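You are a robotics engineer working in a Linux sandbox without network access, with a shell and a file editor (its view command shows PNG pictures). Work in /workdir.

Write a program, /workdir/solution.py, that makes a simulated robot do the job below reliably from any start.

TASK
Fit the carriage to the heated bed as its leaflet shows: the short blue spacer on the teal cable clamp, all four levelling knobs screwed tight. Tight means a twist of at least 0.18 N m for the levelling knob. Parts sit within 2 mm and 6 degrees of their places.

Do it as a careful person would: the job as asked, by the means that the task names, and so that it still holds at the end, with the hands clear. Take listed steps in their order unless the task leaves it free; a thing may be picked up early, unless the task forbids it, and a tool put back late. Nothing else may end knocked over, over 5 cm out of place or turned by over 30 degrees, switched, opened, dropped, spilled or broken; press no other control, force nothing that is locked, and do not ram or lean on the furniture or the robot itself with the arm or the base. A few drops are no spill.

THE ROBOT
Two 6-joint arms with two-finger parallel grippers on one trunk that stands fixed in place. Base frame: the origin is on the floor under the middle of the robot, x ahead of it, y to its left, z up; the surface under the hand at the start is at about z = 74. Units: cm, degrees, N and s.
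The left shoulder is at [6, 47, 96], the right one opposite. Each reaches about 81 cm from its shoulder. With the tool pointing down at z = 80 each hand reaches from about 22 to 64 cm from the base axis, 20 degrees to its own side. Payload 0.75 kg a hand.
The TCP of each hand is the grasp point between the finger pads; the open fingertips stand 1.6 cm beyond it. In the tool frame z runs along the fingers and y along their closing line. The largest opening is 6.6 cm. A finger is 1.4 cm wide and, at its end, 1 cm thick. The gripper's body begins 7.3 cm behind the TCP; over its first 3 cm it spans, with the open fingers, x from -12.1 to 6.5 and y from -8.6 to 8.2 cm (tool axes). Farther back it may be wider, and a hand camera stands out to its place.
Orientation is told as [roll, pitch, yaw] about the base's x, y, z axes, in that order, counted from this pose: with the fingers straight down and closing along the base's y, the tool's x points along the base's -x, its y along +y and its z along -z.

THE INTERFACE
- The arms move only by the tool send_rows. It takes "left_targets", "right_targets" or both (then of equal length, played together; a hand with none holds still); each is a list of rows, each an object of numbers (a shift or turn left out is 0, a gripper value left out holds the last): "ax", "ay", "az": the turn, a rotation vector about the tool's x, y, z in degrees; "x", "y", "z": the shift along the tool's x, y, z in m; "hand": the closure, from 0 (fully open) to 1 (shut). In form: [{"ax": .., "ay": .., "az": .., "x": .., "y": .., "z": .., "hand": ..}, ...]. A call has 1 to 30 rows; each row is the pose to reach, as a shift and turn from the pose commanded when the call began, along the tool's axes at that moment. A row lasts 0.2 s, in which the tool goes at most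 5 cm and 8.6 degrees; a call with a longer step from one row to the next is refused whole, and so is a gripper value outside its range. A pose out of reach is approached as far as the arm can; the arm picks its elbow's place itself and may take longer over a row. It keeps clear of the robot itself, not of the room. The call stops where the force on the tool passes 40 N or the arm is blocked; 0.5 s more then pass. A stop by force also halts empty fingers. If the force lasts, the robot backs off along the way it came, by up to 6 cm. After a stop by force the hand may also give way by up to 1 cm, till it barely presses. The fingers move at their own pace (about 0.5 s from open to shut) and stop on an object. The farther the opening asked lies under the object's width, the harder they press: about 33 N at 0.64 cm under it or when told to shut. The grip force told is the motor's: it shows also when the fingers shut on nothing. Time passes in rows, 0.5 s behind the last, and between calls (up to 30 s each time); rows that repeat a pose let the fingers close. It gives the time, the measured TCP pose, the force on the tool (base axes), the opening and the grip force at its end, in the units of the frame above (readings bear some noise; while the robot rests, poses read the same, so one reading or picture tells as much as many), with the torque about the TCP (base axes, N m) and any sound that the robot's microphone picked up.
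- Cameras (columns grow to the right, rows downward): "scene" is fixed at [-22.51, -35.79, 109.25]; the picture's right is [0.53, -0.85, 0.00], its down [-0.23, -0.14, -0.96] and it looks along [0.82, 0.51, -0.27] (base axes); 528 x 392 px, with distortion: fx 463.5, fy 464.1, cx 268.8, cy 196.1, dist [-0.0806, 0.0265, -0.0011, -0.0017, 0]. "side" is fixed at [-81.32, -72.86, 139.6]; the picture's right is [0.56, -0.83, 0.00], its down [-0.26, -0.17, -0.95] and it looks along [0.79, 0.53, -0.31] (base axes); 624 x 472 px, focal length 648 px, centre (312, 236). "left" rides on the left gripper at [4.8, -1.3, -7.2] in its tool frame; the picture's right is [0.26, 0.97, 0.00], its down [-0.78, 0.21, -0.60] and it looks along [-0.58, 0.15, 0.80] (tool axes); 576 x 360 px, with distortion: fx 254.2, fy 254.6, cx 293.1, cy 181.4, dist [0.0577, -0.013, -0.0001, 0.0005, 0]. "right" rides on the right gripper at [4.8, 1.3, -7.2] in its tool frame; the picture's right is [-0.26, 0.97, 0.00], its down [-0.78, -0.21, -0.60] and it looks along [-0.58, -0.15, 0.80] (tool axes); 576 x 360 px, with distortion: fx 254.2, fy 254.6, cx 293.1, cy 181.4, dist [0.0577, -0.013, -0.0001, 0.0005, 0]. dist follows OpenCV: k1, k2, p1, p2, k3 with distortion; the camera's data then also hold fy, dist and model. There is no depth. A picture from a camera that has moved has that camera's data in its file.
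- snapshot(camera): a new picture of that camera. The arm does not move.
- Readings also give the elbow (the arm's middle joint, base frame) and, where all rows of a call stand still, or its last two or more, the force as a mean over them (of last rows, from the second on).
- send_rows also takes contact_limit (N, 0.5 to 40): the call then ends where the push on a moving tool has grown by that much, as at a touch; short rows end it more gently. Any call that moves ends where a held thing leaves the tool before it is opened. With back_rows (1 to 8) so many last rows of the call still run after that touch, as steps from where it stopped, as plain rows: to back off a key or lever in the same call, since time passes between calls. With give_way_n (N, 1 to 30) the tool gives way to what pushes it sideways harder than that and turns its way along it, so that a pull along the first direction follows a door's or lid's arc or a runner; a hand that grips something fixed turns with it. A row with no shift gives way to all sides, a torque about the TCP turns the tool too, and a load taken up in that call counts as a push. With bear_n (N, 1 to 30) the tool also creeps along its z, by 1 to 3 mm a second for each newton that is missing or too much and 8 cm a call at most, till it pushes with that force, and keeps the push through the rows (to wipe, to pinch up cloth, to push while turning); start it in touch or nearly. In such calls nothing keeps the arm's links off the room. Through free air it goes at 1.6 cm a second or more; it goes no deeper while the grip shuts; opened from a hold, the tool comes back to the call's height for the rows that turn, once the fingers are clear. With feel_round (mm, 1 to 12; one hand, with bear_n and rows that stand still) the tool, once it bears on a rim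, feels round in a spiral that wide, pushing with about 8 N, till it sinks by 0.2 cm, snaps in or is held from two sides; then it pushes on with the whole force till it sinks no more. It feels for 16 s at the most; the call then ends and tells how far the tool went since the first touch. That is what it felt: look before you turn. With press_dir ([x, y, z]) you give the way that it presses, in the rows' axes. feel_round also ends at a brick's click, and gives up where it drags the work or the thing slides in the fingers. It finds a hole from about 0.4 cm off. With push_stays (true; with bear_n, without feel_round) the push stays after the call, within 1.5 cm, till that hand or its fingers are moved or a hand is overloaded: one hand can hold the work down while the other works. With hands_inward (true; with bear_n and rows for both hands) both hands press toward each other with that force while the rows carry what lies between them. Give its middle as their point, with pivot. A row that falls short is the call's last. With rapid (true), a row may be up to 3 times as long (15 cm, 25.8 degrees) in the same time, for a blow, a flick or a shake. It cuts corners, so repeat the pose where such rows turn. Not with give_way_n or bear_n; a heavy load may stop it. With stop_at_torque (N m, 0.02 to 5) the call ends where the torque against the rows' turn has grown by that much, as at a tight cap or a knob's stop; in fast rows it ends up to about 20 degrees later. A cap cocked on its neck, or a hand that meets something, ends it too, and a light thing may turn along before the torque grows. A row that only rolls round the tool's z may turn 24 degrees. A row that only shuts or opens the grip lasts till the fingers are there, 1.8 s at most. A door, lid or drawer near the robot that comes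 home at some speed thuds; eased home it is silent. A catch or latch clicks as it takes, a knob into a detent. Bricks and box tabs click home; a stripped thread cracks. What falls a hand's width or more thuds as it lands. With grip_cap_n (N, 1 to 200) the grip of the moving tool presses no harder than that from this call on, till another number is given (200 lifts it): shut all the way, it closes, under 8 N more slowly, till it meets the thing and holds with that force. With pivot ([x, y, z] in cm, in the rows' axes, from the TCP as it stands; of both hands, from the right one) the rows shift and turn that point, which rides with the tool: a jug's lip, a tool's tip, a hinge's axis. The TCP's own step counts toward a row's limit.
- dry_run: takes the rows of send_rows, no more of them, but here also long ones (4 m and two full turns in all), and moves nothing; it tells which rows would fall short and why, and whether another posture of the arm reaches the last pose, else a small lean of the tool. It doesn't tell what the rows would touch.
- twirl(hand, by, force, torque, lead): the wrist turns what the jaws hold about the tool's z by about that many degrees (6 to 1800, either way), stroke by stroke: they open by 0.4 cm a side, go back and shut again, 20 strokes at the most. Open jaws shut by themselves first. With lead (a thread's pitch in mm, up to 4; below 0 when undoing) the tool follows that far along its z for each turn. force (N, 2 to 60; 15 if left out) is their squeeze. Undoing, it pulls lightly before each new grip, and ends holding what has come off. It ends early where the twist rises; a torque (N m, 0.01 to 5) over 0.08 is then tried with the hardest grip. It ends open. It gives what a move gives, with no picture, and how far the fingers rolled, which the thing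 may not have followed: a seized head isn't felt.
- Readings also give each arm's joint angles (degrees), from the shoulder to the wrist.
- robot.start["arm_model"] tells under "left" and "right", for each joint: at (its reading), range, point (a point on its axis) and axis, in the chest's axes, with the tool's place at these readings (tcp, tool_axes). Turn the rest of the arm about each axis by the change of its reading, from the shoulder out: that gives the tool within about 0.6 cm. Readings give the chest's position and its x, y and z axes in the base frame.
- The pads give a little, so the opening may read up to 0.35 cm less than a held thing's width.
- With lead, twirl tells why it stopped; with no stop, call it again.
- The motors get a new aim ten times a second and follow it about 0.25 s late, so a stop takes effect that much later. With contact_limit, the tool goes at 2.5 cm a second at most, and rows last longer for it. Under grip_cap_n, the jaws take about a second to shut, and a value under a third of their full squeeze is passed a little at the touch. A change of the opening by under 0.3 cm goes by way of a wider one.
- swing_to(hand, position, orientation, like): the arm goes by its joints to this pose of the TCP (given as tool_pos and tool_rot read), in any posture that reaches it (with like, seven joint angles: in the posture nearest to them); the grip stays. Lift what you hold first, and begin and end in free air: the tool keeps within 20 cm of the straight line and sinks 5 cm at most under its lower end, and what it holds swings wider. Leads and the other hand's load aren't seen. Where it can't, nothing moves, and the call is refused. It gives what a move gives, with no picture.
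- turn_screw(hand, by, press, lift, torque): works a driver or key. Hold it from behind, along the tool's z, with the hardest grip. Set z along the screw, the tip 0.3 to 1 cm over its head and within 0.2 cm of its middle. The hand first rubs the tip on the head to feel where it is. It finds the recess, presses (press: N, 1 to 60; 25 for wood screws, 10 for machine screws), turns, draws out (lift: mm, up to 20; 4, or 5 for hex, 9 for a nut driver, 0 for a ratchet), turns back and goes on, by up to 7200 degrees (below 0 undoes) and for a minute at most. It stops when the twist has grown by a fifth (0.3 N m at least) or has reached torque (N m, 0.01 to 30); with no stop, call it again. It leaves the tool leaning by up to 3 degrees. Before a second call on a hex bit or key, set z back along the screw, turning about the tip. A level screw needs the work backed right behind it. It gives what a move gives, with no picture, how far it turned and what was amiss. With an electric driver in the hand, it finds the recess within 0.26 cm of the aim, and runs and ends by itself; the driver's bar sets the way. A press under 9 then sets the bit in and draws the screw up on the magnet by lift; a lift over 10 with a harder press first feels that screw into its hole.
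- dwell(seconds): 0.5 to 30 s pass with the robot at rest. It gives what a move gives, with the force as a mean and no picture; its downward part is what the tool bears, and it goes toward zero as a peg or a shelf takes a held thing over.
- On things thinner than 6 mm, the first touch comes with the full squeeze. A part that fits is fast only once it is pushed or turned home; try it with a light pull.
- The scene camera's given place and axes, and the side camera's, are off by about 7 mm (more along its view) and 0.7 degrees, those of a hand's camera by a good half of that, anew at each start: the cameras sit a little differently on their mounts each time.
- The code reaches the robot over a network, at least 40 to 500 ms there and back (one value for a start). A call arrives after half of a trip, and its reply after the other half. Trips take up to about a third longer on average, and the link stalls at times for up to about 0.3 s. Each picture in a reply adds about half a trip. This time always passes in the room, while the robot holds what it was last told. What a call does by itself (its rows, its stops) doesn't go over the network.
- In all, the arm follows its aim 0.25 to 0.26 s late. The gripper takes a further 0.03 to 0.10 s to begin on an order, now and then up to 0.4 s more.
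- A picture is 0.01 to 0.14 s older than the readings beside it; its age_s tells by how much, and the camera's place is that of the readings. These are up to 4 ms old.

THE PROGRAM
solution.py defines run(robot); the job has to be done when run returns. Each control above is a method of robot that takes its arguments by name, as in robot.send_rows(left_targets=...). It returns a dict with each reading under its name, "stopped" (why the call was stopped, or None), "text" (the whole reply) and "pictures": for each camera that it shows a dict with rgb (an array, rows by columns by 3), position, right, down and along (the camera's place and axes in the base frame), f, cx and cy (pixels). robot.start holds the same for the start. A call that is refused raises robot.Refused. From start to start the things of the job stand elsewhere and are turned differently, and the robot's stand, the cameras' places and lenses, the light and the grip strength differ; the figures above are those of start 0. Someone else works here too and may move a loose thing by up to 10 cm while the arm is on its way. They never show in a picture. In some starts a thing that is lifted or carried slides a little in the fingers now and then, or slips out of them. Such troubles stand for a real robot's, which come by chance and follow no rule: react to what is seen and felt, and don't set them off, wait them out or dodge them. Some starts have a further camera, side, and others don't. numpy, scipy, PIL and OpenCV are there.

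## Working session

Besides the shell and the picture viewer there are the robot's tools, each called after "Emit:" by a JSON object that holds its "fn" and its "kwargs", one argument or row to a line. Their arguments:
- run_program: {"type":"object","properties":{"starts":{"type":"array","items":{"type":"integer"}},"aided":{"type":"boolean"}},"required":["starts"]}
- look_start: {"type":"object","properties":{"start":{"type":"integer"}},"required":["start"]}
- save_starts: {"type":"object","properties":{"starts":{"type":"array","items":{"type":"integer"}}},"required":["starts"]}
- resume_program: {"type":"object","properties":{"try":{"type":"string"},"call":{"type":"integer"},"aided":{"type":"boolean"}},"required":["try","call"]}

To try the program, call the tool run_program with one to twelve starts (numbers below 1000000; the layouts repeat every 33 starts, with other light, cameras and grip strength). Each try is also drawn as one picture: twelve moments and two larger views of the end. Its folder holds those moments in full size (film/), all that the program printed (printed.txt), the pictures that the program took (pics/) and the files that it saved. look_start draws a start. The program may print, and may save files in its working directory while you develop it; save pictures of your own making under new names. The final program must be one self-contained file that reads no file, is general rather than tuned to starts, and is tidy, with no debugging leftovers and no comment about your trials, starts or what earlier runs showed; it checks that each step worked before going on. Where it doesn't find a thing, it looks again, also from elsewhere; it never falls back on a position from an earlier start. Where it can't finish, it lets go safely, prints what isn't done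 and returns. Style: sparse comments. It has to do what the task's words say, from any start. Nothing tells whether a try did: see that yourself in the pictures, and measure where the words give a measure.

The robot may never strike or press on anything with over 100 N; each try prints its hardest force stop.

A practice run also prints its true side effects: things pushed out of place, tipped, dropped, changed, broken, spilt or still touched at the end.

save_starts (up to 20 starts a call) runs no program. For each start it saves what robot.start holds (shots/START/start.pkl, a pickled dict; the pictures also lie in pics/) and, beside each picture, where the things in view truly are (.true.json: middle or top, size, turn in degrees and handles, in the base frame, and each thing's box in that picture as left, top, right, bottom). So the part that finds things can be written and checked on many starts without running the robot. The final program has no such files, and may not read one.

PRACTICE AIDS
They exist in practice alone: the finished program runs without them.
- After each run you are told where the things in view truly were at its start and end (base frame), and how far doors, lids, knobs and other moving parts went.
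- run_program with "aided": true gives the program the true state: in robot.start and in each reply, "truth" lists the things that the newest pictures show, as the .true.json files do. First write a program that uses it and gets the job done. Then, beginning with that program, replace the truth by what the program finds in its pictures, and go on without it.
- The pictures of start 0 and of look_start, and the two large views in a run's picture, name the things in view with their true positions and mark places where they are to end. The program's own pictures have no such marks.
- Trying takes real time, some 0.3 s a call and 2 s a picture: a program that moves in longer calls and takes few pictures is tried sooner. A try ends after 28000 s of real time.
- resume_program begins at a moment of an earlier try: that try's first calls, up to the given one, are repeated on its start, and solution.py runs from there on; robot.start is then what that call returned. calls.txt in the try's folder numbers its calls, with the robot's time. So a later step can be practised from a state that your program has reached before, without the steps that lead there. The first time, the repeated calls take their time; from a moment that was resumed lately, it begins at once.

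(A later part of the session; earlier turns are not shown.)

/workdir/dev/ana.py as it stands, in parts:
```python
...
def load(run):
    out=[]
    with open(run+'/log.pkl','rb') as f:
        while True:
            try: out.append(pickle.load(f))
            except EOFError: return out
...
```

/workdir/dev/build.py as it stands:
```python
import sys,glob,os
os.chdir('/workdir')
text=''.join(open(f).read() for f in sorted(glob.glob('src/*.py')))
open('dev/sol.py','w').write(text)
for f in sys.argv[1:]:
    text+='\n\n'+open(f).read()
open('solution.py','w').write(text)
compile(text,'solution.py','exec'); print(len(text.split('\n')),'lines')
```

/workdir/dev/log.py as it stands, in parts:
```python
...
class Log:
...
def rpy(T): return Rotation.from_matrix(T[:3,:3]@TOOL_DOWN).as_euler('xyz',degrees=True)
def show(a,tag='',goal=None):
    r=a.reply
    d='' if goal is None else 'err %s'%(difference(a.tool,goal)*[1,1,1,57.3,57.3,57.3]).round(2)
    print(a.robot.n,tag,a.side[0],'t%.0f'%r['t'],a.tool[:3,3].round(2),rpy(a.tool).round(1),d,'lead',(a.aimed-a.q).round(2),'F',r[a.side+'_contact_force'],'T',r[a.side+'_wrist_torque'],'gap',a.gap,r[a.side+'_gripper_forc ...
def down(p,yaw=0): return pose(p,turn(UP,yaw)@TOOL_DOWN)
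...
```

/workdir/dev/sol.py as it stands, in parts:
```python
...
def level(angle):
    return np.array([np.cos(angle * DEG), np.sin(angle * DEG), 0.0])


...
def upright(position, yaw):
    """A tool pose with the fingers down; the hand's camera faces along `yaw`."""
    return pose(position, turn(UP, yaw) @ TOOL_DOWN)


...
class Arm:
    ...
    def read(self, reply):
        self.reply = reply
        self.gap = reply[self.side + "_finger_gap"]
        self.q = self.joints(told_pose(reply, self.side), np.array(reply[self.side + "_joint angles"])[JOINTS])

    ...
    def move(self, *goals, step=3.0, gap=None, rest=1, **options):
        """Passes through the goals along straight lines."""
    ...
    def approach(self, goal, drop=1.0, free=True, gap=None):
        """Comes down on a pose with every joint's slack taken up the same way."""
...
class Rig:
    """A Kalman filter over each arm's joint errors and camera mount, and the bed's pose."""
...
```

```bash
cd /workdir; python3 - <<'EOF'
import json,glob
for s in range(33):
    T={}
    for f in glob.glob(f'shots/{s}/pics/*.true.json'):
        for t in json.load(open(f))['things']: T[(t['name'],tuple(t['centre']))]=t
    b=[t for t in T.values() if t['name']=='heated bed'][0]['centre']; bx,by=b[0]-.4,b[1]
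    print(s,(round(bx,1),by),[(t['name'][:4],round(t['centre'][0]-bx,1),round(t['centre'][1]-by,1),t['centre'][2],t['tilt'],t['yaw']) for t in T.values() if 'heated' not in t['name'] and (t['tilt']>1 or t['centre'][2]<75.3 or 'carr' in t['name'])], len(T))
EOF
cat > solution.py <<'EOF'
EOF
cat > dev/exp9.py <<'EOF'
def run(robot):
    robot=Log(robot); rig=Rig(robot); L,R=rig.arms
    R.move(down((33,-27,100)))
    for r in (56,58,59,59.5,60,60.3):
        p=L.chain.shoulder+r*level(-40); p[2]=82
        g=upright(p,0); L.move(g); print(r,L.q,L.aimed); show(L,'mv',g)
        if r>57:
            for k in range(2): e=L.approach(g); show(L,'ap',g)
    L.move(down((40,20,90))); L.approach(down((40,20,90))); L.approach(down((40,20,90))); show(L,'a')
    T=L.aim; qa=list(np.insert(L.aimed,2,0))
    L.read(robot.swing_to(hand='left',position=list(T[:3,3]),orientation=list(rpy(T)),like=qa)); show(L,'swing')
    L.approach(down((40,20,90))); show(L,'a')
EOF
python3 dev/build.py dev/log.py dev/common.py dev/exp9.py
```

```text
0 (46.5, 5.5) [('bed ', -5.9, -20.9, 76.7, 6, 117.0), ('leve', 23.5, 27.0, 74.8, 0, -86.0)] 11
1 (41.5, 0.5) [('tall', -15.4, 26.2, 74.8, 90, -89.0), ('bed ', 1.1, -31.3, 76.3, 5, 157.0), ('leve', -14.5, 17.2, 74.9, 11, -167.0)] 11
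2 (51.5, 0.5) [('tall', -15.0, 12.4, 74.9, 0, 86.0), ('bed ', 2.0, -25.9, 76.8, 6, 14.0)] 11
3 (41.5, 5.5) [('bed ', -6.5, -23.9, 76.6, 6, -115.0), ('leve', -14.4, 17.1, 74.9, 11, -120.0)] 11
4 (46.5, 5.5) [('tall', -15.5, 8.4, 74.8, 90, -90.0), ('bed ', -2.5, -23.7, 76.9, 0, -17.0), ('leve', -14.0, 29.8, 75.3, 35, 114.0), ('leve', -14.3, 21.4, 75.2, 31, 100.0)] 11
5 (41.5, 5.5) [('bed ', -7.6, -24.4, 76.5, 6, -76.0), ('leve', 23.4, 27.1, 74.8, 0, -81.0)] 11
6 (41.5, 5.5) [('bed ', 9.3, -28.2, 76.6, 5, 6.0), ('leve', 19.3, 21.1, 75.2, 31, -5.0)] 12
7 (41.5, 0.5) [('bed ', -2.3, -21.6, 76.9, 0, -101.0)] 12
8 (41.5, 0.5) [('tall', -15.4, 19.0, 74.9, 0, 45.0), ('bed ', -2.9, -26.6, 76.7, 5, -158.0), ('leve', 28.6, 23.2, 74.8, 0, -10.0)] 11
9 (41.5, 0.5) [('shor', -15.0, 33.1, 74.6, 0, -177.0), ('bed ', -0.9, -25.2, 76.8, 6, 21.0), ('leve', 25.7, 26.4, 74.8, 0, -172.0)] 11
10 (41.5, 10.5) [('tall', -14.8, 31.9, 74.8, 90, 88.0), ('shor', -15.3, 18.7, 74.6, 0, -118.0), ('bed ', 9.3, -23.6, 76.9, 6, -14.0)] 11
11 (46.5, 0.5) [('tall', -15.2, -3.3, 74.9, 0, -107.0), ('bed ', 11.0, -26.4, 76.7, 6, 18.0)] 11
12 (41.5, 0.5) [('tall', 20.3, 7.9, 74.9, 0, -14.0), ('bed ', -1.9, -23.6, 76.9, 0, 29.0), ('leve', -14.3, 7.9, 75.2, 31, -90.0)] 11
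13 (41.5, 0.5) [('bed ', 4.5, -24.3, 76.9, 0, -95.0), ('leve', -14.6, 11.8, 74.9, 10, 142.0)] 11
14 (46.5, 5.5) [('bed ', 0.3, -20.6, 76.9, 0, 89.0), ('leve', -14.2, 20.8, 75.3, 34, -54.0)] 11
15 (41.5, 5.5) [('bed ', 2.1, -30.8, 76.3, 5, 179.0)] 11
16 (41.5, 0.5) [('bed ', 7.9, -20.0, 76.9, 6, 100.0)] 11
17 (41.5, 0.5) [('bed ', 7.2, -22.7, 76.9, 0, -132.0), ('leve', -14.4, -3.0, 74.9, 11, 50.0)] 11
18 (46.5, 0.5) [('tall', 19.7, 26.6, 74.9, 0, -129.0), ('tall', -15.6, 23.8, 74.9, 0, 71.0), ('bed ', -0.7, -30.0, 76.4, 5, 32.0)] 11
19 (41.5, 0.5) [('bed ', 9.5, -27.9, 76.6, 5, 35.0)] 11
20 (41.5, 0.5) [('tall', 20.5, 14.3, 74.9, 0, -59.0), ('bed ', -3.3, -22.8, 76.9, 0, -132.0), ('leve', 19.3, 8.1, 75.2, 31, 107.0), ('leve', 19.1, 24.4, 75.3, 34, -74.0)] 11
21 (41.5, 0.5) [('tall', -15.7, 8.2, 74.8, 90, -83.0), ('bed ', 8.6, -20.5, 76.9, 0, 161.0)] 12
22 (41.5, 5.5) [('shor', -15.0, 14.2, 74.6, 0, -103.0), ('bed ', 9.4, -27.4, 76.5, 5, -77.0), ('leve', -14.2, -4.4, 75.2, 32, 101.0)] 12
23 (41.5, 0.5) [('bed ', -2.0, -30.9, 76.3, 5, -61.0)] 11
24 (41.5, 10.5) [('tall', 20.0, 22.8, 74.9, 0, -162.0), ('bed ', 2.0, -32.0, 76.2, 5, -102.0)] 11
25 (41.5, 0.5) [('bed ', -3.0, -22.7, 76.9, 0, -113.0), ('leve', -14.2, 17.3, 75.2, 33, 129.0)] 11
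26 (41.5, 0.5) [('bed ', 7.0, -23.9, 76.9, 0, 178.0)] 11
27 (41.5, 0.5) [('tall', 20.5, 24.3, 74.9, 0, -51.0), ('tall', 20.4, 10.2, 74.9, 0, 38.0), ('shor', -15.0, 21.9, 74.8, 90, -86.0), ('bed ', 3.9, -25.0, 76.9, 6, 94.0), ('leve', -14.3, 32.1, 75.2, 31, 87.0)] 12
28 (41.5, 0.5) [('bed ', 4.2, -30.3, 76.4, 5, 104.0)] 11
29 (41.5, 0.5) [('tall', -15.4, 17.1, 74.9, 0, -24.0), ('tall', 20.3, 24.2, 74.9, 0, 77.0), ('bed ', -0.5, -26.2, 76.8, 5, -80.0)] 11
30 (41.5, 5.5) [('bed ', 3.0, -26.5, 76.7, 5, 136.0), ('leve', -14.3, -5.2, 75.2, 31, -132.0)] 11
31 (46.5, 5.5) [('tall', -14.7, 12.7, 74.8, 90, -90.0), ('tall', -15.0, 18.8, 74.9, 0, -76.0), ('bed ', 6.5, -29.0, 76.5, 5, -9.0)] 11
32 (41.5, 0.5) [('bed ', 12.2, -25.1, 76.6, 6, -95.0)] 11
976 lines
```

Emit:
{"fn": "run_program", "kwargs": {
  "starts": [1,2,3,4]
}}

```text
start 1: the program crashed; ended at 30 s after 11 calls; force stops 0; side effects: none; picture: runs/015_start1/film.png
truly, at the start (base frame, cm): tall spacer middle [26.1, 26.7, 74.8], turned -89.0 degrees; tall spacer middle [53.7, -2.4, 75.7], turned -128.0 degrees; tall spacer middle [57.1, -5.4, 75.7], turned -86.0 degrees; short spacer middle [50.6, 23.9, 75.4], turned -66.0 degrees; bed carriage middle [42.6, -30.8, 76.3], turned 157.0 degrees; levelling knob middle [40.7, 17.6, 75.5], turned -63.0 degrees; levelling knob middle [42.8, 30.6, 75.5], turned 179.0 degrees; levelling knob middle [27.0, 17.7, 74.9], turned -167.0 degrees; levelling knob middle [58.4, 5.6, 75.5], turned 16.0 degrees; heated bed middle [41.9, 0.5, 76.5], turned -90.0 degrees; heated bed kit board middle [44.0, 0.5, 74.9], turned -90.0 degrees
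truly, at the end (base frame, cm): tall spacer middle [26.1, 26.7, 74.8], turned -89.0 degrees; tall spacer middle [53.7, -2.4, 75.7], turned -128.0 degrees; tall spacer middle [57.1, -5.4, 75.7], turned -86.0 degrees; short spacer middle [50.6, 23.9, 75.4], turned -66.0 degrees; bed carriage middle [42.6, -30.8, 76.3], turned 157.0 degrees; levelling knob middle [40.7, 17.6, 75.5], turned -63.0 degrees; levelling knob middle [42.8, 30.6, 75.5], turned 179.0 degrees; levelling knob middle [27.0, 17.7, 74.9], turned -167.0 degrees; levelling knob middle [58.4, 5.6, 75.5], turned 16.0 degrees; heated bed kit board middle [44.0, 0.5, 74.9], turned -90.0 degrees; heated bed middle [41.9, 0.5, 76.5], turned -90.0 degrees; heated bed leaflet middle [77.0, 8.6, 87.3], turned -85.0 degrees
06  0.01  0.05  0.    0.4   0.  ] lead [ 0.18  0.29  0.06 -0.34 -0.35  0.25] F [-14.7, 12.6, 0.5] T [-0.19, -0.15, -0.03] gap 6.59 0.2  
4 ap l t10 [50.51  9.55 81.88] [-0.2  0.2 -0.1] err [ 0.07 -0.16 -0.12 -0.2   0.2  -0.1 ] lead [ 0.14 -0.21  1.52 -0.21 -0.83  0.32] F [3.9, -2.5, 3.1] T [0.17, 0.13, 0.0] gap 6.59 0.2  
5 ap l t14 [50.52  9.62 82.19] [-0.2 -0.2 -0.1] err [ 0.08 -0.09  0.19 -0.2  -0.2  -0.1 ] lead [ 0.13 -0.13  1.54 -0.18 -0.77  0.37] F [3.8, -2.9, 3.3] T [0.21, 0.15, -0.02] gap 6.59 0.1  
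59 [40.02 61.88 33.28  0.02 85.01 39.87] [40.01 61.16 35.02 -0.13 83.9  39.98]
6 mv l t15 [51.26  8.99 82.21] [ 0.1  0.1 -0.1] err [ 0.05 -0.08  0.21  0.1   0.1  -0.1 ] lead [-0.01 -0.72  1.73 -0.16 -1.12  0.11] F [-16.1, 13.8, -0.9] T [-0.15, -0.11, 0.0] gap 6.59 0.1  
7 ap l t18 [51.08  9.12 81.53] [ 0.4  0.2 -0.1] err [-0.13  0.05 -0.47  0.4   0.2  -0.1 ] lead [ 0.04 -0.45  1.08  0.01 -0.54  0.3 ] F [6.7, -4.9, 1.9] T [0.17, 0.12, 0.0] gap 6.59 0.0  
8 ap l t22 [51.07  9.01 82.16] [-0.   0.2  0.2] err [-0.14 -0.06  0.16 -0.    0.2   0.2 ] lead [ 0.01 -0.14  1.27 -0.22 -0.97  0.05] F [-3.3, 2.8, 1.2] T [0.15, 0.17, -0.01] gap 6.59 0.1  
59.5 [40.   65.04 26.83  0.09 88.38 40.25] [39.83 63.68 29.76 -0.17 86.44 39.83]
9 mv l t23 [51.66  8.65 82.3 ] [0.1 0.2 0.3] err [ 0.07 -0.09  0.3   0.1   0.2   0.3 ] lead [-0.17 -1.36  2.93 -0.26 -1.94 -0.42] F [-15.3, 12.5, -0.7] T [-0.18, -0.1, 0.01] gap 6.59 0.0  
10 ap l t26 [51.53  8.83 81.6 ] [ 0.3  0.1 -0.1] err [-0.06  0.09 -0.4   0.3   0.1  -0.1 ] lead [ 0.03 -0.35  0.73  0.03 -0.39  0.28] F [1.2, -0.1, 1.2] T [0.15, 0.05, -0.02] gap 6.59 0.1  
11 ap l t30 [51.69  8.79 82.01] [ 0.   0.2 -0.1] err [ 0.1   0.05  0.01  0.    0.2  -0.1 ] lead [ 0.19 -0.9   2.31 -0.2  -1.41  0.49] F [6.5, -4.9, 3.0] T [0.16, 0.12, -0.02] gap 6.59 0.0  
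Traceback (most recent call last):
  File "solution.py", line 969, in run
    g=upright(p,0); L.move(g); print(r,L.q,L.aimed); show(L,'mv',g)
                    ~~~~~~^^^
  File "solution.py", line 694, in move
    points += self.path(points[-1], goal, step)
              ~~~~~~~~~^^^^^^^^^^^^^^^^^^^^^^^^
  File "solution.py", line 675, in path
    raise Trouble(f"a pose is out of the {self.side} arm's reach")
<run_path>.Trouble: a pose is out of the left arm's reach

start 2: the program crashed; ended at 30 s after 11 calls; force stops 0; side effects: none; picture: runs/015_start2/film.png
truly, at the start (base frame, cm): tall spacer middle [36.5, 12.9, 74.9], turned 86.0 degrees; tall spacer middle [68.4, 27.8, 75.7], turned -97.0 degrees; tall spacer middle [58.3, 28.7, 75.7], turned 100.0 degrees; short spacer middle [64.5, -8.6, 75.4], turned -47.0 degrees; bed carriage middle [53.5, -25.4, 76.8], turned 14.0 degrees; levelling knob middle [47.7, 13.2, 75.5], turned -108.0 degrees; levelling knob middle [38.8, 20.5, 75.5], turned -86.0 degrees; levelling knob middle [46.5, 32.2, 75.5], turned 146.0 degrees; levelling knob middle [64.4, 32.4, 75.5], turned 178.0 degrees; heated bed middle [51.9, 0.5, 76.5], turned -90.0 degrees; heated bed kit board middle [54.0, 0.5, 74.9], turned -90.0 degrees
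truly, at the end (base frame, cm): tall spacer middle [36.5, 12.9, 74.9], turned 86.0 degrees; tall spacer middle [68.4, 27.8, 75.7], turned -97.0 degrees; tall spacer middle [58.3, 28.7, 75.7], turned 100.0 degrees; short spacer middle [64.5, -8.6, 75.4], turned -47.0 degrees; bed carriage middle [53.5, -25.4, 76.8], turned 14.0 degrees; levelling knob middle [52.7, 15.7, 75.5], turned -109.0 degrees; levelling knob middle [38.8, 20.5, 75.5], turned -86.0 degrees; levelling knob middle [46.5, 32.2, 75.5], turned 146.0 degrees; levelling knob middle [64.4, 32.4, 75.5], turned 178.0 degrees; heated bed middle [51.9, 0.5, 76.5], turned -90.0 degrees; heated bed kit board middle [54.0, 0.5, 74.9], turned -90.0 degrees; heated bed leaflet middle [82.4, -9.4, 87.3], turned -88.0 degrees
 -0.1  -0.04  0.    0.1   0.  ] lead [-0.16  0.05  0.36  0.01 -0.18  0.05] F [-14.0, 10.3, 0.8] T [-0.12, -0.27, -0.01] gap 6.61 0.0  
4 ap l t10 [50.4   9.68 81.79] [ 0.5  0.2 -0.1] err [-0.03 -0.04 -0.21  0.5   0.2  -0.1 ] lead [-0.02 -0.28  1.47  0.34 -1.17  0.07] F [-3.3, 2.9, 1.8] T [0.23, 0.16, -0.02] gap 6.61 0.1  
5 ap l t14 [50.47  9.7  82.05] [-0.3 -0.1  0.2] err [ 0.04 -0.02  0.05 -0.3  -0.1   0.2 ] lead [ 0.06 -0.03  0.95  0.13 -0.61 -0.01] F [0.1, 0.1, 2.6] T [0.23, 0.16, 0.02] gap 6.61 0.0  
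59 [39.99 60.97 34.95  0.12 83.91 40.03] [40.03 61.2  34.85  0.02 83.83 39.96]
6 mv l t15 [51.2   9.04 82.3 ] [-0.2 -0.1  0.1] err [ 0.   -0.04  0.3  -0.2  -0.1   0.1 ] lead [ 0.04  0.22 -0.1  -0.09 -0.08 -0.07] F [-14.9, 12.3, 1.1] T [-0.13, -0.23, 0.01] gap 6.61 0.0  
7 ap l t18 [51.2   9.06 82.01] [-0.2  0.2 -0. ] err [ 0.   -0.02  0.01 -0.2   0.2   0.  ] lead [ 0.12 -0.23  1.32 -0.07 -0.95  0.16] F [3.4, -3.2, 3.0] T [0.22, 0.15, -0.06] gap 6.61 0.1  
8 ap l t22 [51.19  9.06 82.11] [-0.  0. -0.] err [-0.01 -0.02  0.11 -0.    0.   -0.  ] lead [ 0.05 -0.15  1.35  0.09 -1.05  0.08] F [-2.4, 3.0, 2.8] T [0.19, 0.13, 0.01] gap 6.61 0.1  
59.5 [40.02 64.3  28.22  0.05 87.24 39.87] [39.97 63.77 29.78  0.03 86.31 39.91]
9 mv l t23 [51.69  8.61 82.37] [-0.2 -0.2 -0.1] err [ 0.11 -0.14  0.37 -0.2  -0.2  -0.1 ] lead [-0.06 -0.53  1.56 -0.02 -0.93  0.03] F [-13.5, 10.5, 0.5] T [-0.16, -0.24, -0.03] gap 6.61 0.0  
10 ap l t26 [51.74  8.71 82.24] [-0.2 -0.1  0.1] err [ 0.16 -0.04  0.24 -0.2  -0.1   0.1 ] lead [ 0.16 -0.57  2.52  0.   -1.59  0.09] F [2.7, -1.0, 2.7] T [0.23, 0.18, -0.02] gap 6.61 0.2  
11 ap l t30 [51.62  8.73 82.12] [-0.2 -0.6 -0.3] err [ 0.04 -0.02  0.12 -0.2  -0.6  -0.3 ] lead [ 0.03  0.64 -0.05  0.29  0.14  0.3 ] F [2.8, -1.8, 4.0] T [0.24, 0.16, -0.03] gap 6.61 0.1  
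Traceback (most recent call last):
  File "solution.py", line 969, in run
    g=upright(p,0); L.move(g); print(r,L.q,L.aimed); show(L,'mv',g)
                    ~~~~~~^^^
  File "solution.py", line 694, in move
    points += self.path(points[-1], goal, step)
              ~~~~~~~~~^^^^^^^^^^^^^^^^^^^^^^^^
  File "solution.py", line 675, in path
    raise Trouble(f"a pose is out of the {self.side} arm's reach")
<run_path>.Trouble: a pose is out of the left arm's reach

start 3: the program crashed; ended at 28 s after 11 calls; force stops 0; side effects: none; picture: runs/015_start3/film.png
truly, at the start (base frame, cm): tall spacer middle [43.5, 26.0, 75.7], turned 142.0 degrees; tall spacer middle [56.5, 6.3, 75.7], turned 132.0 degrees; tall spacer middle [56.5, -1.4, 75.7], turned -109.0 degrees; short spacer middle [52.0, 31.3, 75.4], turned 50.0 degrees; bed carriage middle [35.0, -18.4, 76.6], turned -115.0 degrees; levelling knob middle [59.7, 28.6, 75.5], turned -76.0 degrees; levelling knob middle [27.1, 22.6, 74.9], turned -120.0 degrees; levelling knob middle [54.6, 22.4, 75.5], turned 168.0 degrees; levelling knob middle [33.5, 22.2, 75.5], turned -11.0 degrees; heated bed middle [41.9, 5.5, 76.5], turned -90.0 degrees; heated bed kit board middle [44.0, 5.5, 74.9], turned -90.0 degrees
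truly, at the end (base frame, cm): tall spacer middle [43.5, 26.0, 75.7], turned 142.0 degrees; tall spacer middle [56.5, 6.3, 75.7], turned 132.0 degrees; tall spacer middle [56.5, -1.4, 75.7], turned -109.0 degrees; short spacer middle [52.0, 31.3, 75.4], turned 50.0 degrees; bed carriage middle [35.0, -18.4, 76.6], turned -115.0 degrees; levelling knob middle [59.7, 28.6, 75.5], turned -76.0 degrees; levelling knob middle [27.1, 22.6, 74.9], turned -120.0 degrees; levelling knob middle [54.6, 22.4, 75.5], turned 168.0 degrees; levelling knob middle [33.5, 22.2, 75.5], turned -11.0 degrees; heated bed kit board middle [44.0, 5.5, 74.9], turned -90.0 degrees; heated bed middle [41.9, 5.5, 76.5], turned -90.0 degrees; heated bed leaflet middle [78.2, 3.4, 87.3], turned -96.0 degrees
01  0.11 -0.16  0.1   0.3  -0.  ] lead [-0.    0.27 -0.31 -0.12  0.04  0.29] F [-15.5, 12.6, 0.5] T [-0.06, -0.22, -0.03] gap 6.61 0.2  
4 ap l t10 [50.44  9.54 82.  ] [-0.   0.1 -0. ] err [ 0.02 -0.19 -0.   -0.    0.1  -0.  ] lead [ 0.01 -0.14  1.6   0.01 -1.04  0.05] F [0.7, 0.9, 3.0] T [0.17, 0.15, -0.02] gap 6.61 0.1  
5 ap l t13 [50.52  9.75 82.11] [-0.2 -0.3 -0.1] err [ 0.1   0.02  0.11 -0.2  -0.3  -0.1 ] lead [ 0.09  0.18  0.92  0.07 -0.47  0.24] F [-0.8, -0.4, 2.6] T [0.19, 0.12, -0.01] gap 6.61 0.0  
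59 [39.96 61.85 33.26  0.03 84.92 39.92] [40.05 61.37 34.76 -0.04 83.98 40.1 ]
6 mv l t14 [51.31  9.03 82.23] [ 0.  0. -0.] err [ 0.12 -0.06  0.23  0.    0.   -0.  ] lead [ 0.09 -0.48  1.5  -0.07 -0.93  0.18] F [-16.0, 13.9, 0.2] T [-0.07, -0.16, -0.05] gap 6.61 0.1  
7 ap l t17 [51.23  9.01 81.98] [-0.  -0.1  0. ] err [ 0.04 -0.08 -0.02 -0.   -0.1   0.  ] lead [ 0.   -0.23  1.6   0.11 -0.85  0.09] F [-3.5, 2.6, 1.4] T [0.14, 0.0, -0.01] gap 6.61 0.0  
8 ap l t20 [51.2   9.03 82.16] [-0.3 -0.2 -0.1] err [ 0.01 -0.06  0.16 -0.3  -0.2  -0.1 ] lead [ 0.03  0.34  0.79 -0.03 -0.31  0.24] F [3.3, -3.3, 3.5] T [0.18, 0.12, 0.0] gap 6.61 0.1  
59.5 [40.   65.41 26.44 -0.01 88.61 39.86] [39.93 64.02 29.59 -0.08 86.62 39.85]
9 mv l t21 [51.64  8.72 82.11] [ 0.3  0.3 -0.1] err [ 0.07 -0.04  0.11  0.3   0.3  -0.1 ] lead [-0.07 -1.39  3.15 -0.07 -1.99 -0.  ] F [-16.8, 14.2, -0.2] T [-0.19, -0.11, 0.08] gap 6.61 0.0  
10 ap l t24 [51.51  8.82 81.35] [ 0.6  0.4 -0.2] err [-0.06  0.06 -0.65  0.6   0.4  -0.2 ] lead [-0.03 -1.16  2.33  0.24 -1.26  0.29] F [0.1, 0.4, 1.6] T [0.08, 0.07, 0.0] gap 6.61 0.1  
11 ap l t28 [51.72  8.73 82.22] [-0.1 -0.1  0.2] err [ 0.15 -0.03  0.22 -0.1  -0.1   0.2 ] lead [ 0.08 -0.79  2.88  0.1  -1.6   0.08] F [4.8, -3.3, 3.4] T [0.12, 0.09, -0.02] gap 6.61 0.0  
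Traceback (most recent call last):
  File "solution.py", line 969, in run
    g=upright(p,0); L.move(g); print(r,L.q,L.aimed); show(L,'mv',g)
                    ~~~~~~^^^
  File "solution.py", line 694, in move
    points += self.path(points[-1], goal, step)
              ~~~~~~~~~^^^^^^^^^^^^^^^^^^^^^^^^
  File "solution.py", line 675, in path
    raise Trouble(f"a pose is out of the {self.side} arm's reach")
<run_path>.Trouble: a pose is out of the left arm's reach

start 4: the program crashed; ended at 28 s after 11 calls; force stops 0; side effects: none; picture: runs/015_start4/film.png
truly, at the start (base frame, cm): tall spacer middle [59.4, 10.8, 75.7], turned -153.0 degrees; tall spacer middle [60.3, 36.4, 75.7], turned -41.0 degrees; tall spacer middle [31.0, 13.9, 74.8], turned -90.0 degrees; short spacer middle [38.4, 38.9, 75.4], turned -71.0 degrees; bed carriage middle [44.0, -18.2, 76.9], turned -17.0 degrees; levelling knob middle [32.5, 35.3, 75.3], turned 114.0 degrees; levelling knob middle [32.2, 26.9, 75.2], turned 100.0 degrees; levelling knob middle [53.9, 28.4, 75.5], turned -108.0 degrees; levelling knob middle [44.3, 22.1, 75.5], turned -71.0 degrees; heated bed middle [46.9, 5.5, 76.5], turned -90.0 degrees; heated bed kit board middle [49.0, 5.5, 74.9], turned -90.0 degrees
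truly, at the end (base frame, cm): tall spacer middle [59.4, 10.8, 75.7], turned -153.0 degrees; tall spacer middle [60.3, 36.4, 75.7], turned -41.0 degrees; tall spacer middle [31.0, 13.9, 74.8], turned -90.0 degrees; short spacer middle [38.4, 38.9, 75.4], turned -71.0 degrees; bed carriage middle [44.0, -18.2, 76.9], turned -17.0 degrees; levelling knob middle [32.5, 35.3, 75.3], turned 114.0 degrees; levelling knob middle [32.2, 26.9, 75.2], turned 100.0 degrees; levelling knob middle [53.9, 28.4, 75.5], turned -108.0 degrees; levelling knob middle [44.3, 22.1, 75.5], turned -71.0 degrees; heated bed kit board middle [49.0, 5.5, 74.9], turned -90.0 degrees; heated bed middle [46.9, 5.5, 76.5], turned -90.0 degrees; heated bed leaflet middle [80.1, 8.6, 87.3], turned -94.0 degrees
0.05 -0.03  0.08  0.1  -0.2  -0.1 ] lead [-0.18  0.41 -0.12  0.29  0.1  -0.06] F [-13.7, 11.8, 0.8] T [-0.14, -0.23, 0.0] gap 6.59 0.1  
4 ap l t10 [50.53  9.75 82.06] [ 0.4 -0.2  0.2] err [ 0.1   0.04  0.06  0.4  -0.2   0.2 ] lead [ 0.07  0.18  1.1   0.52 -0.88 -0.18] F [2.8, -2.6, 2.7] T [0.17, 0.15, -0.03] gap 6.59 0.1  
5 ap l t13 [50.48  9.65 81.96] [-0.1 -0.3  0. ] err [ 0.05 -0.06 -0.04 -0.1  -0.3  -0.  ] lead [ 0.02  0.26  0.76  0.56 -0.33 -0.17] F [2.4, -1.4, 3.4] T [0.22, 0.13, -0.02] gap 6.59 0.1  
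59 [40.02 61.96 33.3  -0.13 84.91 39.99] [39.83 61.55 34.71  0.53 84.01 39.79]
6 mv l t14 [51.29  9.02 82.13] [ 0.2  0.  -0. ] err [ 0.09 -0.05  0.13  0.2   0.   -0.  ] lead [-0.19 -0.41  1.41  0.65 -0.9  -0.2 ] F [-15.2, 11.5, 0.0] T [-0.08, -0.21, 0.03] gap 6.59 0.1  
7 ap l t17 [51.13  9.2  81.59] [ 0.4  0.4 -0.2] err [-0.07  0.13 -0.41  0.4   0.4  -0.2 ] lead [ 0.08 -0.26  1.05  0.55 -0.82  0.1 ] F [-13.6, 12.4, 0.9] T [0.02, -0.07, 0.0] gap 6.59 0.0  
8 ap l t20 [51.32  9.09 82.07] [-0.   0.   0.2] err [ 0.12  0.02  0.07 -0.    0.    0.2 ] lead [ 0.16 -0.33  1.76  0.52 -1.14 -0.14] F [-2.2, 2.4, 2.7] T [0.17, 0.11, -0.01] gap 6.59 0.1  
59.5 [39.92 64.88 27.15  0.04 87.87 39.78] [40.09 63.81 29.8   0.38 86.37 39.88]
9 mv l t21 [51.79  8.66 82.31] [-0.1 -0.1 -0.1] err [ 0.21 -0.08  0.31 -0.1  -0.1  -0.1 ] lead [ 0.17 -1.07  2.65  0.34 -1.5   0.1 ] F [-1.7, 1.3, 1.2] T [0.06, 0.0, -0.04] gap 6.59 0.0  
10 ap l t25 [51.59  8.81 81.91] [-0.  -0.1  0. ] err [ 0.01  0.07 -0.09 -0.   -0.1   0.  ] lead [ 0.13  0.21  0.43  0.59 -0.27 -0.04] F [4.5, -3.5, 4.2] T [0.19, 0.1, 0.0] gap 6.59 0.1  
11 ap l t28 [51.51  8.8  81.22] [ 0.5  0.5 -0.3] err [-0.07  0.06 -0.78  0.5   0.5  -0.3 ] lead [ 0.08 -1.25  1.95  0.61 -1.09  0.22] F [8.4, -6.4, 1.5] T [0.21, 0.1, -0.02] gap 6.59 0.0  
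Traceback (most recent call last):
  File "solution.py", line 969, in run
    g=upright(p,0); L.move(g); print(r,L.q,L.aimed); show(L,'mv',g)
                    ~~~~~~^^^
  File "solution.py", line 694, in move
    points += self.path(points[-1], goal, step)
              ~~~~~~~~~^^^^^^^^^^^^^^^^^^^^^^^^
  File "solution.py", line 675, in path
    raise Trouble(f"a pose is out of the {self.side} arm's reach")
<run_path>.Trouble: a pose is out of the left arm's reach
```

```bash
cd /workdir; cut -c1-200 runs/015_start1/printed.txt
```

```text
56 [39.85 51.6  53.86  0.22 74.94 39.74] [39.87 51.73 54.12  0.1  74.49 39.79]
2 mv l t5 [48.95 11.06 81.99] [ 0.1  0.4 -0. ] err [ 0.04  0.07 -0.01  0.1   0.4  -0.  ] lead [ 0.02  0.13  0.25 -0.12 -0.45  0.04] F [-13.3, 9.9, 0.4] T [-0.1, -0.17, 0.02] gap 6.59 0.1  
58 [39.93 57.46 42.31  0.3  80.57 39.84] [40.11 57.75 42.37 -0.04 80.22 40.09]
3 mv l t7 [50.38  9.72 82.05] [0.  0.4 0. ] err [-0.06  0.01  0.05  0.    0.4   0.  ] lead [ 0.18  0.29  0.06 -0.34 -0.35  0.25] F [-14.7, 12.6, 0.5] T [-0.19, -0.15, -0.03] gap 6.59 0.2  
4 ap l t10 [50.51  9.55 81.88] [-0.2  0.2 -0.1] err [ 0.07 -0.16 -0.12 -0.2   0.2  -0.1 ] lead [ 0.14 -0.21  1.52 -0.21 -0.83  0.32] F [3.9, -2.5, 3.1] T [0.17, 0.13, 0.0] gap 6.59 0.2  
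5 ap l t14 [50.52  9.62 82.19] [-0.2 -0.2 -0.1] err [ 0.08 -0.09  0.19 -0.2  -0.2  -0.1 ] lead [ 0.13 -0.13  1.54 -0.18 -0.77  0.37] F [3.8, -2.9, 3.3] T [0.21, 0.15, -0.02] gap 6.59 0.1  
59 [40.02 61.88 33.28  0.02 85.01 39.87] [40.01 61.16 35.02 -0.13 83.9  39.98]
6 mv l t15 [51.26  8.99 82.21] [ 0.1  0.1 -0.1] err [ 0.05 -0.08  0.21  0.1   0.1  -0.1 ] lead [-0.01 -0.72  1.73 -0.16 -1.12  0.11] F [-16.1, 13.8, -0.9] T [-0.15, -0.11, 0.0] gap 6.59 0.1  
7 ap l t18 [51.08  9.12 81.53] [ 0.4  0.2 -0.1] err [-0.13  0.05 -0.47  0.4   0.2  -0.1 ] lead [ 0.04 -0.45  1.08  0.01 -0.54  0.3 ] F [6.7, -4.9, 1.9] T [0.17, 0.12, 0.0] gap 6.59 0.0  
8 ap l t22 [51.07  9.01 82.16] [-0.   0.2  0.2] err [-0.14 -0.06  0.16 -0.    0.2   0.2 ] lead [ 0.01 -0.14  1.27 -0.22 -0.97  0.05] F [-3.3, 2.8, 1.2] T [0.15, 0.17, -0.01] gap 6.59 0.1  
59.5 [40.   65.04 26.83  0.09 88.38 40.25] [39.83 63.68 29.76 -0.17 86.44 39.83]
9 mv l t23 [51.66  8.65 82.3 ] [0.1 0.2 0.3] err [ 0.07 -0.09  0.3   0.1   0.2   0.3 ] lead [-0.17 -1.36  2.93 -0.26 -1.94 -0.42] F [-15.3, 12.5, -0.7] T [-0.18, -0.1, 0.01] gap 6.59 0.0  
10 ap l t26 [51.53  8.83 81.6 ] [ 0.3  0.1 -0.1] err [-0.06  0.09 -0.4   0.3   0.1  -0.1 ] lead [ 0.03 -0.35  0.73  0.03 -0.39  0.28] F [1.2, -0.1, 1.2] T [0.15, 0.05, -0.02] gap 6.59 0.1  
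11 ap l t30 [51.69  8.79 82.01] [ 0.   0.2 -0.1] err [ 0.1   0.05  0.01  0.    0.2  -0.1 ] lead [ 0.19 -0.9   2.31 -0.2  -1.41  0.49] F [6.5, -4.9, 3.0] T [0.16, 0.12, -0.02] gap 6.59 0.0  
Traceback (most recent call last):
  File "solution.py", line 969, in run
    g=upright(p,0); L.move(g); print(r,L.q,L.aimed); show(L,'mv',g)
                    ~~~~~~^^^
  File "solution.py", line 694, in move
    points += self.path(points[-1], goal, step)
              ~~~~~~~~~^^^^^^^^^^^^^^^^^^^^^^^^
  File "solution.py", line 675, in path
    raise Trouble(f"a pose is out of the {self.side} arm's reach")
<run_path>.Trouble: a pose is out of the left arm's reach
```

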